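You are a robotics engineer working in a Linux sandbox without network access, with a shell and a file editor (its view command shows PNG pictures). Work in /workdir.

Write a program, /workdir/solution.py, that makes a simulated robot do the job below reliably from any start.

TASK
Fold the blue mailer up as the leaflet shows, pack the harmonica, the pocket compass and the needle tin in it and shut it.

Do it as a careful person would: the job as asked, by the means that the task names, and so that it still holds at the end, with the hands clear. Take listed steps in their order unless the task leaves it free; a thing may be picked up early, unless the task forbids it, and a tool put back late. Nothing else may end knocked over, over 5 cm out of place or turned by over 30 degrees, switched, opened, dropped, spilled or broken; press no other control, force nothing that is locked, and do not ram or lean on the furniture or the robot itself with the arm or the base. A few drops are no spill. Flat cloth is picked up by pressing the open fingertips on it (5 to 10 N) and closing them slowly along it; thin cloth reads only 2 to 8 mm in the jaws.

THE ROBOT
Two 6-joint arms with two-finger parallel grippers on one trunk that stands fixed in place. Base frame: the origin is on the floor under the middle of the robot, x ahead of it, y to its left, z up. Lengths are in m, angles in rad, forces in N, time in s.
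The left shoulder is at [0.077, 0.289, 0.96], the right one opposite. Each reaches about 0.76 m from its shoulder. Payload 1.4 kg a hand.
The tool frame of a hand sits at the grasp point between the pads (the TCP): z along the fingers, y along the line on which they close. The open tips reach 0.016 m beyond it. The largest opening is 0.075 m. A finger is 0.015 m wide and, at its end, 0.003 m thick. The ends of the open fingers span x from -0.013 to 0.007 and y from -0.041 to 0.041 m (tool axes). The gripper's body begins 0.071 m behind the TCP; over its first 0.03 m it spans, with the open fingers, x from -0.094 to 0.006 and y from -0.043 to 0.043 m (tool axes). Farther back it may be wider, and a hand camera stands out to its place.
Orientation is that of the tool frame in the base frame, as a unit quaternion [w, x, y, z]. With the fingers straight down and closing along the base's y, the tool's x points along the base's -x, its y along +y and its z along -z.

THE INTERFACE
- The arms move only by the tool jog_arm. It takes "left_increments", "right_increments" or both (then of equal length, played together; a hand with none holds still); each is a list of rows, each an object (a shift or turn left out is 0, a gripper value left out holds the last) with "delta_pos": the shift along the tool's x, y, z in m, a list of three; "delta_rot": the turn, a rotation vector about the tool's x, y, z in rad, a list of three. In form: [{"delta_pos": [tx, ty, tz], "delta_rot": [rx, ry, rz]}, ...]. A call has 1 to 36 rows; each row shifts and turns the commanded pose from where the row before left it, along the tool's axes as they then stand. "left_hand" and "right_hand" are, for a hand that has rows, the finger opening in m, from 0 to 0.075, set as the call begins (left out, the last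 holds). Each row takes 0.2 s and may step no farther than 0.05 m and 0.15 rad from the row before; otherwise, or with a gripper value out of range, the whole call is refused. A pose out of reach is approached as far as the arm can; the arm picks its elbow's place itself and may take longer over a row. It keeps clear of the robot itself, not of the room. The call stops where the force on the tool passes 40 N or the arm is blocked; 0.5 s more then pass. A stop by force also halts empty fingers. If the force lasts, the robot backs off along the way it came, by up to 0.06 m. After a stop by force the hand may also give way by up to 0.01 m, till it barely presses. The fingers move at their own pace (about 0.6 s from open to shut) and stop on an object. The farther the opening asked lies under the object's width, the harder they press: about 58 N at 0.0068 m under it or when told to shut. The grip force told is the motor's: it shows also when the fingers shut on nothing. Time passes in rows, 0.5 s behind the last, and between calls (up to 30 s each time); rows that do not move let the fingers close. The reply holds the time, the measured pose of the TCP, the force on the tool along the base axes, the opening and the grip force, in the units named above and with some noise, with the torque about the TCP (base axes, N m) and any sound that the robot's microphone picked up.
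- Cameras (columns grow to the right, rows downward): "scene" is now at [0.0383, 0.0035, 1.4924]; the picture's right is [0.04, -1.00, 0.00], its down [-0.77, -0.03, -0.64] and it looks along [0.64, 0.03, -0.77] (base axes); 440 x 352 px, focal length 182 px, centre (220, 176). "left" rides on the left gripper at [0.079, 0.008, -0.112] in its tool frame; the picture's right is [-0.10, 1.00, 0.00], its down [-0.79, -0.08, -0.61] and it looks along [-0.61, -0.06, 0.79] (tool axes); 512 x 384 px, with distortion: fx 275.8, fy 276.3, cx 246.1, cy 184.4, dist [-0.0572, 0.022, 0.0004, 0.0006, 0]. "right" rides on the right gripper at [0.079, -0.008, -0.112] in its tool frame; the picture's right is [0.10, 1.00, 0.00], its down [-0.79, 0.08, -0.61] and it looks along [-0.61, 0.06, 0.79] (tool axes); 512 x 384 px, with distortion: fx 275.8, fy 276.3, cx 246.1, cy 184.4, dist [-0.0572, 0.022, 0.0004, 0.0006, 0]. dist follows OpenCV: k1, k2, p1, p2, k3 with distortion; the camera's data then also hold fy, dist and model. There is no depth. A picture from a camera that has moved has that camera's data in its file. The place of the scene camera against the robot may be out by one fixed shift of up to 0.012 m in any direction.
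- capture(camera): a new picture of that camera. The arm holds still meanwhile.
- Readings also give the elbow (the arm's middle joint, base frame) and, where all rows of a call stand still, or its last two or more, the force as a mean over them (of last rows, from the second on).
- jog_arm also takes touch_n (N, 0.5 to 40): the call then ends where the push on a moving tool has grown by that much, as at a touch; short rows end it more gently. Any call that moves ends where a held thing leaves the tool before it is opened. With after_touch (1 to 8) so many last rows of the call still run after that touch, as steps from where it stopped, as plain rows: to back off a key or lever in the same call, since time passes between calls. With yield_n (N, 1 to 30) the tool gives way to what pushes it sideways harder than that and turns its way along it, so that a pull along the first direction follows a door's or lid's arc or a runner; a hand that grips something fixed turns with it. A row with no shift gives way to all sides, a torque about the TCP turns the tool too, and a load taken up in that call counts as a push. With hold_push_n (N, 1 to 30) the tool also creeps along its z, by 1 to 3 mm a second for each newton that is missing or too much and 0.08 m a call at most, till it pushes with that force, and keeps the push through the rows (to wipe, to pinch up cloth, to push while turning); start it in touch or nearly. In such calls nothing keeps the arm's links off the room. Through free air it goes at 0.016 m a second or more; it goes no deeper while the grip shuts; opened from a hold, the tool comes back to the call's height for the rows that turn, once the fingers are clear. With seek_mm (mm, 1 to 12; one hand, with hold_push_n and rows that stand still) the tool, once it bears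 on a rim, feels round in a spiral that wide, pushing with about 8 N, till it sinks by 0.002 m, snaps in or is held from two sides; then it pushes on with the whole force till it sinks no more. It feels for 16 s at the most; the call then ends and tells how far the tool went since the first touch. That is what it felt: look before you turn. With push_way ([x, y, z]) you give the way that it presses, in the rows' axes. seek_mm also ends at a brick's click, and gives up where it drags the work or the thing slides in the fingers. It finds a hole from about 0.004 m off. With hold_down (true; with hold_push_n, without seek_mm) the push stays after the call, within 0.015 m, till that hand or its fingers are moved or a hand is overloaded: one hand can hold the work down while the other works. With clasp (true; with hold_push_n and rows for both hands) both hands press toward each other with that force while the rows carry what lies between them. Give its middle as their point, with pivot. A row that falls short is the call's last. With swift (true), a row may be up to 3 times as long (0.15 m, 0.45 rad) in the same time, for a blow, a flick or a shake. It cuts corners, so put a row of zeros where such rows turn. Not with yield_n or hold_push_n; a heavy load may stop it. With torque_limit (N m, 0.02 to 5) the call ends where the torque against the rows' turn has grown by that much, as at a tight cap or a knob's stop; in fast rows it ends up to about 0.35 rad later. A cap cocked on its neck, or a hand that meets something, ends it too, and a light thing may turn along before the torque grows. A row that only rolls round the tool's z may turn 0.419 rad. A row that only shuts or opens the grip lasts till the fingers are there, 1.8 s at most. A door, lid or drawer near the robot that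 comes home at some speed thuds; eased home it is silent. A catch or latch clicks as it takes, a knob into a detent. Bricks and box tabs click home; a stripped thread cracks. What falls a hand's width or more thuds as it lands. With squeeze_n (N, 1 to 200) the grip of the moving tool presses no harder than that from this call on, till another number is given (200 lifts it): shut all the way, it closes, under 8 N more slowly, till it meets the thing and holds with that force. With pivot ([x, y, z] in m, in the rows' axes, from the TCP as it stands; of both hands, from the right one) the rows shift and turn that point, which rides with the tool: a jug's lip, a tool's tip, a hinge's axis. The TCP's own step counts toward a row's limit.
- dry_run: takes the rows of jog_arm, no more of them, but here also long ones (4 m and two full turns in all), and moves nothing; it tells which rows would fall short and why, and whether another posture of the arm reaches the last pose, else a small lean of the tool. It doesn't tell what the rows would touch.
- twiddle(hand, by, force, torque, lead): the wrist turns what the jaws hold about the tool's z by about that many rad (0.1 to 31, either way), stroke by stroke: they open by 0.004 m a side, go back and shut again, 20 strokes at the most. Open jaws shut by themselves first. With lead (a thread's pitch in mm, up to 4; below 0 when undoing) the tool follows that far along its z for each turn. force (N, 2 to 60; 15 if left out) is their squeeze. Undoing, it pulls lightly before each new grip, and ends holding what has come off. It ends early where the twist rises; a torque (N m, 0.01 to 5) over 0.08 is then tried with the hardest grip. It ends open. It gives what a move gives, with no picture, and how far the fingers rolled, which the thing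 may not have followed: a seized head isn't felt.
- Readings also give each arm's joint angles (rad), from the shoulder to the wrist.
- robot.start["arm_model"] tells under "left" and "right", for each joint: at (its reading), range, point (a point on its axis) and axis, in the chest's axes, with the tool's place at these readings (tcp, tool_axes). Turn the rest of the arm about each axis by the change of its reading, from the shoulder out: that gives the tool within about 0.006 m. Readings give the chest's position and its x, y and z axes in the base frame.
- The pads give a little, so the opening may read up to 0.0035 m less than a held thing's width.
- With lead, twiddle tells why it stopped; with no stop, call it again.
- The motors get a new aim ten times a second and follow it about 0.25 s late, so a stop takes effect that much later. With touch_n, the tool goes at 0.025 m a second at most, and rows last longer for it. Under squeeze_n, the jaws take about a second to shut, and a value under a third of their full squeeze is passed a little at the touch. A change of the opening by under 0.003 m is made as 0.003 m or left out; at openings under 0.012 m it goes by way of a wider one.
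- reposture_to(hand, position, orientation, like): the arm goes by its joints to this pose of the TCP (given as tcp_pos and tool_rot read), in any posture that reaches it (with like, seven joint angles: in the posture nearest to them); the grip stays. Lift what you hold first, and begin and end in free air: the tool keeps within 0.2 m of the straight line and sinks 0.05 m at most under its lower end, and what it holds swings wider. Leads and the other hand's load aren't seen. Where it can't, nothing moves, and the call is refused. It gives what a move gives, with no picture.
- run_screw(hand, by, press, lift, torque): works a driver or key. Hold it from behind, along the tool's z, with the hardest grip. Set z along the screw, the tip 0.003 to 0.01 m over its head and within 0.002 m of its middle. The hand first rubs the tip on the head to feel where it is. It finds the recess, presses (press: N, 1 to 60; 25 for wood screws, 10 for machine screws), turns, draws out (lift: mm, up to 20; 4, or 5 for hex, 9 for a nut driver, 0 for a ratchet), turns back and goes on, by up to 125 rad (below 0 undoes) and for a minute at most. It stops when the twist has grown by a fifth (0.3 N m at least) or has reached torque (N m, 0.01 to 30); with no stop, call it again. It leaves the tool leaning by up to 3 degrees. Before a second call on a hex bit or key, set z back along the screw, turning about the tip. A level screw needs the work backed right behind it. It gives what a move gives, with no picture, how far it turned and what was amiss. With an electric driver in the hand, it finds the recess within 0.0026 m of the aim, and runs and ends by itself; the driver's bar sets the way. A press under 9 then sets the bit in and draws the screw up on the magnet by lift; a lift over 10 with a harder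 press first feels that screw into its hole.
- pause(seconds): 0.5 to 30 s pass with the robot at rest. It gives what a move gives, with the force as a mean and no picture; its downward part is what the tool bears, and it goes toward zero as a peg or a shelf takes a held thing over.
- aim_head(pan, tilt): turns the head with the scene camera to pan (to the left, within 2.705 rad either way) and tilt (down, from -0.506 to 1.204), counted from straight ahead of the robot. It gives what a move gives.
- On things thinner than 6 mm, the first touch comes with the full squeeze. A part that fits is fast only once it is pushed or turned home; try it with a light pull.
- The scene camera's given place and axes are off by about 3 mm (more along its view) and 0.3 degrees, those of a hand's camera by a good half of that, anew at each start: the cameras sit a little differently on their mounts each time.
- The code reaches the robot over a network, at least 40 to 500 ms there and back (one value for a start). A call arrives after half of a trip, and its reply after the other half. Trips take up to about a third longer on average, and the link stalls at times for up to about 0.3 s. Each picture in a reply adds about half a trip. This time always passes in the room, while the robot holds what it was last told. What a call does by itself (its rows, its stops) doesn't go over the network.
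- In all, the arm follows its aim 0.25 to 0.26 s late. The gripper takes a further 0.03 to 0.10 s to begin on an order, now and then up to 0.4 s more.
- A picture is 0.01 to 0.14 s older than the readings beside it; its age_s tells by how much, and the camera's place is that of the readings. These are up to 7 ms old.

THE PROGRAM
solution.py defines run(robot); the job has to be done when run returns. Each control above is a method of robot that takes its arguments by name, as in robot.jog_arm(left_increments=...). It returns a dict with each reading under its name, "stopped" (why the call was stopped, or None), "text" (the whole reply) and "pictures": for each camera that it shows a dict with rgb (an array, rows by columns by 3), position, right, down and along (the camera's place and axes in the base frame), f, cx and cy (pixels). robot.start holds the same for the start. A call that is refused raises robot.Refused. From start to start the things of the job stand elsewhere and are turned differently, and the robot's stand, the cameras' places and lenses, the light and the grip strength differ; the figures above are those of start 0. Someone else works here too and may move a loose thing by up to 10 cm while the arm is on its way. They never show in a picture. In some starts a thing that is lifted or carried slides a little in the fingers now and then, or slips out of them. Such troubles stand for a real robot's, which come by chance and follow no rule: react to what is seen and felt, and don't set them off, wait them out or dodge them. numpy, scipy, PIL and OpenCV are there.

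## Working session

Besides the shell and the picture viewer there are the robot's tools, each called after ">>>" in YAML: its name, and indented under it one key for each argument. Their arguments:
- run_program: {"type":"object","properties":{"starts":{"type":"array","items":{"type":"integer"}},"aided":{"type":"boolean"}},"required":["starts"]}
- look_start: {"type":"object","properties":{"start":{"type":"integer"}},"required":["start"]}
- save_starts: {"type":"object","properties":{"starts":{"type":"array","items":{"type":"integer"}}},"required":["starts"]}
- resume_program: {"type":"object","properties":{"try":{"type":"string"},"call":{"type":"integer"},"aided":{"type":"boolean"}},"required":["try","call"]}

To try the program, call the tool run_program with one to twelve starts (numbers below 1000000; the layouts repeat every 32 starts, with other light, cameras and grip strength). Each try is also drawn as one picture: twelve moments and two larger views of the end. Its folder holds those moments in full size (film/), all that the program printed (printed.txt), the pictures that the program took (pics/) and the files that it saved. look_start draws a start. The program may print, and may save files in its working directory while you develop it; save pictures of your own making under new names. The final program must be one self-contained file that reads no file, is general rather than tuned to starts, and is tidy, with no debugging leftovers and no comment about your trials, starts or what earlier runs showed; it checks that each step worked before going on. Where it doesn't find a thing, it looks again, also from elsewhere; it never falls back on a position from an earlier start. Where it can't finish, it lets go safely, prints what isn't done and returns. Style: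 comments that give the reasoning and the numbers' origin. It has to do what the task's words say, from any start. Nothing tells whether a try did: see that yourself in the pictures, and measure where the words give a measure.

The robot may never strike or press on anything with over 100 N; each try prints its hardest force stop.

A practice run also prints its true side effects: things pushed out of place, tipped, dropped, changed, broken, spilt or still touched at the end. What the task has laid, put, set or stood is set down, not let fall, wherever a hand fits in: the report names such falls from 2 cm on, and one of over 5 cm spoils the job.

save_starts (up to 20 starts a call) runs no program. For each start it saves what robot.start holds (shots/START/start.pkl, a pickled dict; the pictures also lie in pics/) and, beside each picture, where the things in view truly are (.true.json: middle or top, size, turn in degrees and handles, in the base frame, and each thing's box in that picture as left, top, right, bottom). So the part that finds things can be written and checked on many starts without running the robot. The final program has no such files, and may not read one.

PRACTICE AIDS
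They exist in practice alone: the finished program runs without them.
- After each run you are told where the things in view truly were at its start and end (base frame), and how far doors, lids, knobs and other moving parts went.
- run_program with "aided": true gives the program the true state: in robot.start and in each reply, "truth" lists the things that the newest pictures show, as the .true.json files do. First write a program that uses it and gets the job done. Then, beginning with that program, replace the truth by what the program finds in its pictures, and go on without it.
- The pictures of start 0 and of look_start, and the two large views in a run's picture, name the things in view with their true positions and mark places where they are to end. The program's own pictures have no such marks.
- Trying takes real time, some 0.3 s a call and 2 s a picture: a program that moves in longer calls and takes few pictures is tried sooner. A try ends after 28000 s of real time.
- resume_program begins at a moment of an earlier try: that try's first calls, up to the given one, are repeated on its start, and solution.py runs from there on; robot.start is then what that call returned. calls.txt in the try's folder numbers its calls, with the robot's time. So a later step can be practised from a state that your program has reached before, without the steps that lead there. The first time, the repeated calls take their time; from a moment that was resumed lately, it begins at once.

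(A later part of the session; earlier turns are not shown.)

```bash
cd /workdir; cat dev/q_job.py dev/x_util.py dev/e1.py dev/log.py; cat mock.py
```

```text
class Job(Folder):
    """The steps of the leaflet. Each one ends with a check, and can be run again from what a failed try has left."""

    def fold_of(self, *names):
        self.measure(None, *self.arms, loose=names, doubt=45)
        return self.box.folds[names[0]]

    def check(self, name, least):
        if self.fold_of(name) < least:
            raise Trouble('the %s stands at %.0f degrees only' % (name, self.box.folds[name]))

    def lay_out(self):
        self.clear_table()
        self.place_blank()

    def start_flap(self, holder, spot, panel, name, edge, moment):
        """Get a flat flap off the table, pressing harder on its edge with each try."""
        if self.box.folds[name] > 9:
            return
        self.hold(holder, spot, panel)
        for attempt in range(4):
            self.lift(self.body.other(holder), name, edge, moment, end_on=12 + attempt)
            if self.fold_of(name) > 9:
                return self.unhold(holder)
        raise Trouble('the %s does not come off the table' % name)

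    def start_front(self):
        """Raise the front wall so far that the shut fingers get under it later, while the floor is easy to hold."""
        left, right = self.arms
        self.start_flap(left, (-5, 25), 'floor', FRONT, (-114.3, 25), 0.24)
        if self.box.folds[FRONT] <= 21:
            self.hold(left, (15, 25), force=18, brace=2)
            self.tilt_up(right, FRONT, (-105, 25), 50)
            self.check(FRONT, 21)
            self.unhold(left)

    def fold_back(self):
        left, right = self.arms
        if self.box.folds[BACK] < 20:
            self.start_flap(right, (165, 0), LID, TUCK, (271.2, 0), 0.2)
        self.hold(right, (-20, 0), force=19, brace=0, lean=42)
        if self.box.folds[BACK] < 20:
            self.raise_lid(left)
        self.push_wall(left, BACK, 0, 148, 35, 10)
        self.unhold(right)
        self.check(BACK, 72)

    def fold_front(self):
        left, right = self.arms
        self.hold(left, (22, 36), force=20, brace=2, lean=-4, pitch=24, via=(-0.022, 0.01, 0.085))
        self.push_wall(right, FRONT, -22, 142, 56, 0)
        self.unhold(left, via=(-0.022, 0.01, 0.1))
        self.check(FRONT, 76)

    def fold_ears(self, arm):
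        """The other hand turns the mailer's lid away from the robot, so that each hand has a side, and holds it.
        The front ear has to give way first, and is pushed once more as the fingers may drag it out on their way back."""
        holder = self.body.other(arm)
        self.pinch_front(holder)
        self.move_to(holder, self.lengthwise)
        self.press_down(holder)
        for name in (' front ear', ' back ear', ' front ear'):
            self.push_flap(arm, arm.hand + name)
            self.check(arm.hand + name, 55)
        self.let_go(holder)

    def fold_side(self, arm):
        """A side that stands by itself at the start of a further try has latched unheard."""
        holder, outer = self.body.other(arm), arm.hand + ' outer wall'
        second, standing = holder.hand + ' outer wall' in self.fast, self.box.folds[outer] > 84
        if self.attempt and self.box.folds[outer] < 25:   # ears that stick out by 20 degrees keep the side down
            for side in [arm] if second else [arm, holder]:
                self.fold_ears(side)
        if second:
            self.pinch_side(holder)
            self.move_to(holder, self.lengthwise)
        else:
            self.pinch_ear(holder)
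        self.press_down(holder)
        if self.box.folds[outer] < 25:
            self.tilt_up(arm, outer, (0, 203 * arm.side), 88, pitch=15, holder=holder)
        if not second:
            self.right_front(arm)
        clicked = self.roll_in(arm)
        self.let_go(holder)
        self.check(outer, 78)
        if not clicked and not standing:
            raise Trouble('the %s side has not clicked home' % arm.hand)
        self.box = self.box.folded({name: 90 for name in (FRONT, BACK, arm.hand + ' front ear', arm.hand + ' back ear')})
        self.fast |= {arm.hand + name for name in (' outer wall', ' wall top', ' inner wall', ' front ear', ' back ear')}
        if second:
            self.fast |= {FRONT, BACK}

    def put_in(self, thing, *place):
        """Pack a thing; first bring the mailer back if it has strayed from where both hands reach into it."""
        self.aside(*self.arms)
        self.measure(None, *self.arms)
        away = self.box.state()[:3] - self.lengthwise
        if np.linalg.norm(away[:2]) > 0.03 or abs(away[2]) > 10:
            holder = self.left if away[1] > 0 else self.right
            self.pinch_side(holder)
            self.move_to(holder, self.lengthwise)
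            self.let_go(holder, back=0.09)
            self.aside(holder)
            self.measure(None, *self.arms)
        self.pack(thing, *place)

    def fold_wing(self, arm):
        holder, name = self.body.other(arm), arm.hand + ' lid wing'
        if self.box.folds[name] < 65:
            self.pinch_tuck(holder)
            self.push_flap(arm, name)
            self.check(name, 65)
            self.let_go(holder)

    def fold_tuck(self):
        """The left hand draws the mailer to where its wrist turns farthest, and bends the flap there."""
        left, right = self.arms
        self.pinch_tuck(left, np.clip(self.box.folds[TUCK], 16, 45))
        x = np.clip(0.42 + self.table.room((0.42, -0.05)) - 0.24, 0.40, 0.42)   # the right wrist needs 0.24 m up to the leaflet
        self.move_to(left, (x, 0.05, 0), rounds=0)
        self.back_up(right)
        self.bend_tuck(left)
        self.let_go(left)
        self.aside(left)
        self.check(TUCK, 28)

    def shut(self):
        left, right = self.arms
        if self.box.folds[LID] < 65:
            self.back_up(right)
            self.close_lid(left)
            self.aside(left, right)
            self.check(LID, 65)
        height = self.press_lid(left)
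        print('   lid height %.1f' % (height * 1e3))
        self.aside(left)
        self.check(LID, 72)

    def steps(self):
        """What each step is to do, the creases that it works on, and the call."""
        (left, right), (harmonica, compass, tin) = self.arms, self.things
        return [('finding the blank and the things', [], self.take_stock),
                ('laying the blank out', [], self.lay_out),
                ('raising the front wall', [FRONT], self.start_front),
                ('folding the back wall', [BACK, LID, TUCK], self.fold_back),
                ('folding the front wall', [FRONT], self.fold_front),
                *(('folding the %s ears' % arm.hand, [arm.hand + ' front ear', arm.hand + ' back ear'], self.fold_ears, arm)
                  for arm in (right, left)),
                *(('rolling the %s side in' % arm.hand, [arm.hand + name for name in (' outer wall', ' wall top', ' inner wall')], self.fold_side, arm)
                  for arm in (right, left)),
                ('packing the harmonica', [], self.put_in, harmonica, 23, 0, 12, 19),
                ('packing the pocket compass', [], self.put_in, compass, -18, -26, 22),
                ('packing the needle tin', [], self.put_in, tin, -18, 30, 22),
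                ('folding the left lid wing', ['left lid wing'], self.fold_wing, left),
                ('folding the right lid wing', ['right lid wing'], self.fold_wing, right),
                ('folding the tuck flap', [LID, TUCK], self.fold_tuck),
                ('shutting the lid', [LID, TUCK], self.shut)]

    def withdraw(self):
        """Stop pushing, put down what is carried, let go of the card and take both hands away."""
        for arm in self.arms:
            arm.relax()
        self.body.rest(*self.arms, rows=3)
        if self.grip and self.holds(self.grip[1], self.grip[0]):
            self.put_away(self.box.cloud()[:, :2])
        self.grip = None
        for arm in self.arms:
            arm.load = Arm.load
            if arm.pose()[0][2] < TABLE + 0.2:
                with contextlib.suppress(Trouble):
                    self.let_go(arm, 0.075 if arm.pose()[0][2] > TABLE + 0.11 else min(0.075, arm.gap + 0.016))
        self.aside(*self.arms)

    def insist(self, creases, step, *args):
        """Run a step; where it fails, withdraw, look at the mailer afresh and run it again, four times in all."""
        for self.attempt in range(4):
            try:
                if self.attempt and self.table:
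                    self.measure(None, *self.arms, loose=creases, doubt=45, shift=0.05)
                return step(*args)
            except (Trouble, self.robot.Refused) as error:
                trouble = error
                TROUBLED(error)
            for _ in range(2):
                with contextlib.suppress(Trouble, self.robot.Refused):
                    self.withdraw()
                    break
        raise Trouble(trouble)

import sys as _sys
np.set_printoptions(precision=1,suppress=True,linewidth=200)
SHOW=();VERBOSE=False;KEEP=True;WATCHING=None;_kept=[0]
def C(a): return np.cos(a*DEG)
def S(a): return np.sin(a*DEG)
def caller(skip=2,n=2):
    f=_sys._getframe(skip);who=[]
    while f and len(who)<n and f.f_code.co_name not in('main','run'):
        if f.f_code.co_name not in('approach','fold_of','<lambda>','measure','bend','steer','follow','rest','steps','dry','step','row'): who.append(f.f_code.co_name)
        f=f.f_back
    return '<'.join(who)
def show(arm,tag='',M=None):
    p,R=arm.pose(tip=arm.tip);Q=M.frame()[0].T if M else np.eye(3);lag=arm.lag()
    print(tag,arm.hand[0],'at',M.local(p) if M else p*1000,'lag',Q@lag[:3]*1000,Q@lag[3:]/DEG,'push',Q@arm.push[:3],'F',Q@arm.force,'gap %.1f'%(arm.gap*1000))
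def short(k): return ''.join(w[0] for w in k.split())
def tfolds(): return {t['name'][12:]:t['now'] for t in ROBOT.truth.values() if 'now' in t and t['name'].startswith('blue mailer ')}
def ang(*names):
    T={short(k):v for k,v in tfolds().items()}
    return ' '.join('%s=%.0f'%(n,T[n]) for n in (names or T) if n in T and (names or abs(T[n])>2))
def tmailer(M):
    m=ROBOT.truth['blue mailer']
    y=(m['yaw']+90-M.yaw+90)%180-90+M.yaw
    return Mailer(m['centre'][0],m['centre'][1],y,{**M.folds,**tfolds()})
def overlay(view,M,name=None,k=2):
    im=cv2.resize(view.rgb[:,:,::-1].copy(),None,fx=k,fy=k,interpolation=cv2.INTER_CUBIC)
    for n,p in PANELS.items():
        e=np.roll(p.outline,-1,axis=0)
        rim=np.concatenate([np.linspace(a,b,6,endpoint=False) for a,b in zip(p.outline,e)])
        px=view.project(M.point(rim+UP*CARD/2,n))
        cv2.polylines(im,[np.round((np.clip(px,-3e3,3e3)+.5)*k*8-4).astype(np.int32)],True,(0,255,255),1,cv2.LINE_AA,3)
    if view.marks is not None:
        for p in view.marks[2]: cv2.circle(im,tuple(np.round((p+.5)*k*8-4).astype(int).tolist()),10,(0,0,255),-1,cv2.LINE_AA,3)
    if view.camera.arm: im=im[::-1,::-1].copy()
    if name: cv2.imwrite(name,im)
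    return im
def note(*a):
    with open('notes.txt','a') as o: print(ROBOT.n,*a,file=o)
def MEASURED(J,views,prior,doubts,misfit):
    M=J.box
    if not ROBOT.truth:
        note('M',caller(),'%.0f %.0f %.1f'%(M.x*1e3,M.y*1e3,M.yaw),' '.join('%s=%.0f'%(short(k),v) for k,v in M.folds.items() if abs(v)>3),'misfit %.2f'%misfit)
        if KEEP: keep('m%04d'%ROBOT.n,dict(views=views,prior=prior,doubts=doubts,est=M,truth=None,who=caller()))
        return
    T=tmailer(M);off=getattr(J,'off',np.zeros(2));T=T.moved(T.x+off[0],T.y+off[1],T.yaw)
    e=M.state()-T.state();p=prior.state()-T.state()
    note('M',caller(),'err %.0f %.0f %.1f (prior %.0f %.0f %.1f)'%(e[0]*1e3,e[1]*1e3,e[2],p[0]*1e3,p[1]*1e3,p[2]),
         ' '.join('%s=%.0f%s'%(short(k),T.folds[k],'(%+.0f)'%d if abs(d)>2.5 else '') for k,d in zip(CREASES,e[3:]) if abs(T.folds[k])>3 or abs(d)>2.5),'misfit %.2f'%misfit)
    if KEEP: keep('m%04d'%ROBOT.n,dict(views=views,prior=prior,doubts=doubts,est=M,truth=T,who=caller()))
def WATCH(J,tracks,first):
    if not WATCHING or not any(w in caller(2,4) for w in WATCHING): return
    arm=list(tracks)[0].arm;J.look(arm);Q=J.box.frame()[0].T
    note('  w',first,ang(*SHOW),'box',(J.box.local(tmailer(J.box).point((0,0,0))+np.r_[J.off,0])[:2]).round(),'%.1f'%(ROBOT.truth['blue mailer']['centre'][2]*1e3-741),*['| at %s push %s lag %s'%(J.box.local(f.arm.pose(tip=f.arm.tip)[0]).round().astype(int),Q@f.arm.push[:3],(Q@f.arm.lag()[:3]*1e3).round().astype(int)) for f in tracks])
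NAMES='take_stock lay_out start_front fold_back fold_front right_ears left_ears right_side left_side harmonica compass tin left_wing right_wing tuck shut'.split()
def steps(J,last=None):
    for i,(text,*step) in list(enumerate(J.steps()))[getattr(J,'done',0):]:
        name=NAMES[i];note('=====',name)
        J.insist(*step);J.done=i+1
        checkpoint(J,name)
        if name==last: break
def TROUBLED(e):
    t='%d trouble: %s @ %s'%(ROBOT.n,e,'<'.join('%s:%d'%(f.name,f.lineno) for f in _tb.extract_tb(e.__traceback__)[:0:-1]));note(t)
    import builtins;builtins.print(t[:150])
def IN_HAND(J,thing,view,score,ahead,pos,way):
    t=''
    if thing.name in ROBOT.truth: t='true %.1f z %.1f tilt %s'%((tthing(J,thing)[0]-pos[:2])@way[:2]*1e3,(ROBOT.truth[thing.name]['centre'][2]-pos[2])*1e3,ROBOT.truth[thing.name].get('tilt'))
    note('H',thing.name,'%.2f %.1f'%(score,ahead*1e3),t)
def IN_BOX(J,thing,view,score,seen,yaw):
    t=''
    if thing.name in ROBOT.truth: t='true %s'%tmailer(J.box).local(np.array(ROBOT.truth[thing.name]['centre']))
    note('B',thing.name,'%.2f'%score,J.box.local(np.r_[seen,TABLE])[:2],yaw,t)
    if KEEP: keep('b%04d'%ROBOT.n,dict(view=view,box=J.box,name=thing.name))
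CHEAT=False;Job.attempt=0
def tthing(J,thing):
    t=ROBOT.truth[thing.name];pos=np.array(t['centre'][:2])+getattr(J,'off',0)
    if thing.round: return pos-0.003*rot_z(t['yaw']+90)[:2,0],wrap(t['yaw']+90)
    return pos,(t['yaw']+90)%180-90
_spot,_find=Packer.spot,Packer.find_things
def _spot2(J,arm,thing):
    J.before=thing.pos,thing.yaw;_spot(J,arm,thing)
    if thing.round and thing.pos is not None and thing.name in ROBOT.truth: note('   loop err',wrap(thing.yaw-tthing(J,thing)[1]))
def _find2(J,things,views,tints):
    _find(J,things,views,tints)
    if ROBOT.truth:
        if not hasattr(J,'off'): J.off=np.array([J.box.x,J.box.y])-ROBOT.truth['blue mailer']['centre'][:2];note('off',J.off*1e3)
        note('F',*[(short(t.name),None if t.pos is None else ((t.pos-tthing(J,t)[0])*1e3).round()) for t in things if t.name in ROBOT.truth])
    if KEEP: keep('f%04d'%ROBOT.n,dict(views=views,box=J.box,truth={t.name:tthing(J,t) for t in things if t.name in ROBOT.truth}))
    if CHEAT and ROBOT.truth:
        for t in things: t.pos,t.yaw=tthing(J,t)
Packer.spot,Packer.find_things=_spot2,_find2
def SPOTTED(J,thing,view,score,pos,yaw):
    T=tthing(J,thing) if thing.name in ROBOT.truth else None
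    note('S',thing.name,'%.2f'%score,*(((pos-T[0])*1e3,0 if thing.round else round((yaw-T[1]+90)%180-90)) if T else (pos*1e3,yaw)))
    if KEEP: keep('s%04d'%ROBOT.n,dict(view=view,box=J.box,name=thing.name,before=J.before,truth=T))
SHOW=('fw','bw','l','tf','llw','rlw')
_rest=Body.rest
def rest(s,*a,**k):
    _rest(s,*a,**k)
    if caller(2,1)=='seat' and ROBOT.truth:
        h=a[0].hand[0];JJ.look(a[0]);A=a[0];Q=JJ.box.frame()[0].T
        note('  r',k,' '.join('%s=%.1f'%(short(n),v) for n,v in tfolds().items() if short(n) in('fw','bw',*(h+x for x in('ow','wt','iw')))),'grip',A.grip,'gap %.1f'%(A.gap*1e3),JJ.box.local(A.pose(tip=np.array((4,0,15))*MM)[0]),'lean %.1f'%(np.arcsin((Q@A.pose()[1][:,1])[2])/DEG*A.side),'F',Q@A.force)
Body.rest=rest
def main(J):
    global JJ,WATCHING;JJ=J
    WATCHING=['close_lid','bend_tuck'] if ROBOT.start.get('truth') else None
    steps(J)

import pickle as _pickle, base64 as _b64, zlib as _zlib, traceback as _tb
class Logged:
    """dev only: counts calls"""
    def __init__(s, robot, n=0):
        s.r = robot; s.start = robot.start; s.Refused = robot.Refused; s.n = n; s.last = robot.start; s.truth = {}
    def __getattr__(s, n):
        if n.startswith('__'): raise AttributeError(n)
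        f = getattr(s.r, n)
        def g(**k):
            s.n += 1
            r = f(**k); s.last = r
            for t in r.get('truth', []): s.truth[t['name']] = t
            if 'left_ft_force' in r:
                import sys
                f_ = sys._getframe(1); who = []
                while f_ and len(who) < 12:
                    if f_.f_code.co_name not in ('send', 'follow', 'run', '<genexpr>'): who.append('%s:%d' % (f_.f_code.co_name, f_.f_lineno))
                    if f_.f_code.co_name in ('main', 'work'): break
                    f_ = f_.f_back
                with open('log.txt', 'a') as o:
                    o.write('%d %.1f %s%s L%s %.1f R%s %.1f %s\n' % (s.n, r['t'], 'l' * ('left_increments' in k), 'r' * ('right_increments' in k), np.round(r['left_ft_force']).astype(int), r['left_finger_gap'] * 1e3,
                            np.round(r['right_ft_force']).astype(int), r['right_finger_gap'] * 1e3, '<'.join(who[:3])))
            return r
        return g
def _dump(o):
    if isinstance(o, (Arm, Body, Camera, Mailer, Chain, Job)) or type(o).__name__ in ('Thing',):
        return o
class _P(_pickle.Pickler):
    def persistent_id(s, o):
        if isinstance(o, Logged): return 'robot'
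        if isinstance(o, type) and globals().get(o.__name__) is o and o.__module__ == __name__: return 'cls:' + o.__name__
class _U(_pickle.Unpickler):
    def persistent_load(s, k):
        return s.robot if k == 'robot' else globals()[k[4:]]
def checkpoint(job, name):
    import io
    job.body.reply = None
    f = io.BytesIO(); _P(f).dump(job)
    n = job.body.robot.n
    open('state_%s.txt' % name, 'w').write('%d %s' % (n, _b64.b64encode(_zlib.compress(f.getvalue())).decode()))
    note('== checkpoint', name, 't', job.body.robot.last.get('t'))
def keep(name,obj):
    import io
    f=io.BytesIO();_P(f).dump(obj);open(name+'.pk','wb').write(f.getvalue())
def load(path):
    import io
    u=_U(io.BytesIO(open(path,'rb').read()));u.robot=None;return u.load()
def _gs(s):
    d={k:v for k,v in s.__dict__.items() if k not in('blueness','cardness','tints')};d['rgb']=cv2.imencode('.png',s.rgb)[1];d['hidden']=cv2.imencode('.png',s.hidden)[1];return d
def _ss(s,d):
    s.__dict__.update(d);s.rgb=cv2.imdecode(d['rgb'],1)
    if 'hidden' in d: s.hidden=cv2.imdecode(d['hidden'],0)
View.__getstate__=_gs;View.__setstate__=_ss
def run(robot):
    import io
    if RESUME:
        raw, tries = robot, []
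        for entry in RESUME:
            n, blob = entry.split()
            robot = Logged(raw, int(n))
            u = _U(io.BytesIO(_zlib.decompress(_b64.b64decode(blob)))); u.robot = robot
            job = u.load()
            tries.append((sum(np.linalg.norm(a.read_pos - raw.start[a.hand + '_tcp_pos']) for a in job.arms) if 'left_tcp_pos' in raw.start else 0, job, robot))
        _, job, robot = min(tries, key=lambda t: t[0])
    else:
        robot = Logged(robot); job = Job(robot)
    global ROBOT; ROBOT = robot
    global print
    import builtins;_print=builtins.print
    def print(*a,file=None,**k):
        if file is None: note(*a)
        else: _print(*a,file=file,**k)
    try: main(job)
    except Trouble as e:
        t='TROUBLE %s @ %s'%(e,'<'.join('%s:%d'%(f.name,f.lineno) for f in _tb.extract_tb(e.__traceback__)[:1:-1]));note(t);_print(t)
    else: _print('all steps done')
# kinematic dry run of the whole job from a saved state: python3 mock.py runs/X/state_name.txt ...
exec(open('/workdir/lib.py').read())
import io,time,sys,traceback,builtins
def loadstate(path,robot=None):
    n,blob=open(path).read().split();u=_U(io.BytesIO(_zlib.decompress(_b64.b64decode(blob))));u.robot=robot;return u.load()
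class Mock:
    truth={};n=0;last={};rows=0;tree=None
    def pause(s,**k): pass
STAT={}
def worst(kind,v):
    k=(kind,caller(4,2));STAT[k]=min(STAT.get(k,9e9),v)
_row=Arm.row
def row(a):
    r=_row(a);J=ROBOT.job
    worst('limit '+a.hand[0],np.minimum(a.q_aim-a.chain.low,a.chain.high-a.q_aim).min()/DEG)
    b=a.balls(a.q_told);worst('plate '+a.hand[0],Worker.gaps(NONE,b).min()*1e3)
    o=J.body.other(a);worst('hands told',room_between(b,o.balls(o.q_told))*1e3)
    b=a.balls();worst('hands',room_between(b,o.balls())*1e3)
    if ROBOT.tree is None: ROBOT.tree=cKDTree(J.table.cloud)
    worst('room '+a.hand[0],(ROBOT.tree.query(b[:,:3])[0]-b[:,3]).min()*1e3)
    worst('lag '+a.hand[0],-np.linalg.norm(a.pose(a.q_told)[0]-a.pose(a.q_aim)[0])*1e3)
    return r
Arm.row=row;NONE=cKDTree(np.zeros((1,3)))
LIM={'limit':2.7,'plate':4,'hands':20,'room':12,'lag':-155}
def report():
    for (kind,who),v in STAT.items():
        if v<LIM[kind.split()[0]]: print('     !',kind,'%.0f'%v,who)
    STAT.clear()
def send(body,rows,openings=None,**k):
    ROBOT.n+=1;ROBOT.rows+=len(next(iter(rows.values())))
    for a,o in (openings or {}).items(): a.opening=a.gap=float(o)
    for a in rows: a.q=a.q_aim.copy()
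    if k.get("squeeze_n",200)<15: body.heard='click'
Body.send=send
Body.settle=lambda s,*a,**k:None
Job.measure=lambda s,*a,**k:None
Job.spot=lambda s,*a:True
Job.offset=lambda s,*a:0.0
Job.in_box=lambda s,*a:True
Job.holds=lambda s,*a:True
_close=Folder.close_on
def close_on(s,arm,name):
    try: _close(s,arm,name)
    except Trouble:
        pos, rot = arm.pose(arm.q_aim, np.array(TIP) * MM)
        s.held = name, s.box.local(pos, name), s.box.frame(name)[0].T @ rot
Job.close_on=close_on
def print(*a,**k):
    if not str(a[0]).startswith(('   pinch','   seat','   slid','   pick','   park','   !!')): builtins.print(*a,**k)
def dry(J,first=None,last=None):
    global ROBOT;ROBOT=J.robot=J.body.robot=Mock();ROBOT.job=J
    for name,(_,_,f,*a) in list(zip(NAMES,J.steps()))[J.done:]:
        t=time.time();n=ROBOT.n
        try: f(*a)
        except Trouble as e:
            report();print('TROUBLE',name,e,'<'.join('%s:%d'%(f.name,f.lineno) for f in traceback.extract_tb(e.__traceback__)[:0:-1]));return False
        report()
        if VERB: print('==',name,ROBOT.n-n,'calls %.1fs'%(time.time()-t))
        if name==last: break
    return True
VERB=False
if __name__=='__main__':
    for p in sys.argv[1:]:
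        print('####',p);J=loadstate(p);J.choose_places() if J.done==1 else 0;dry(J)
```

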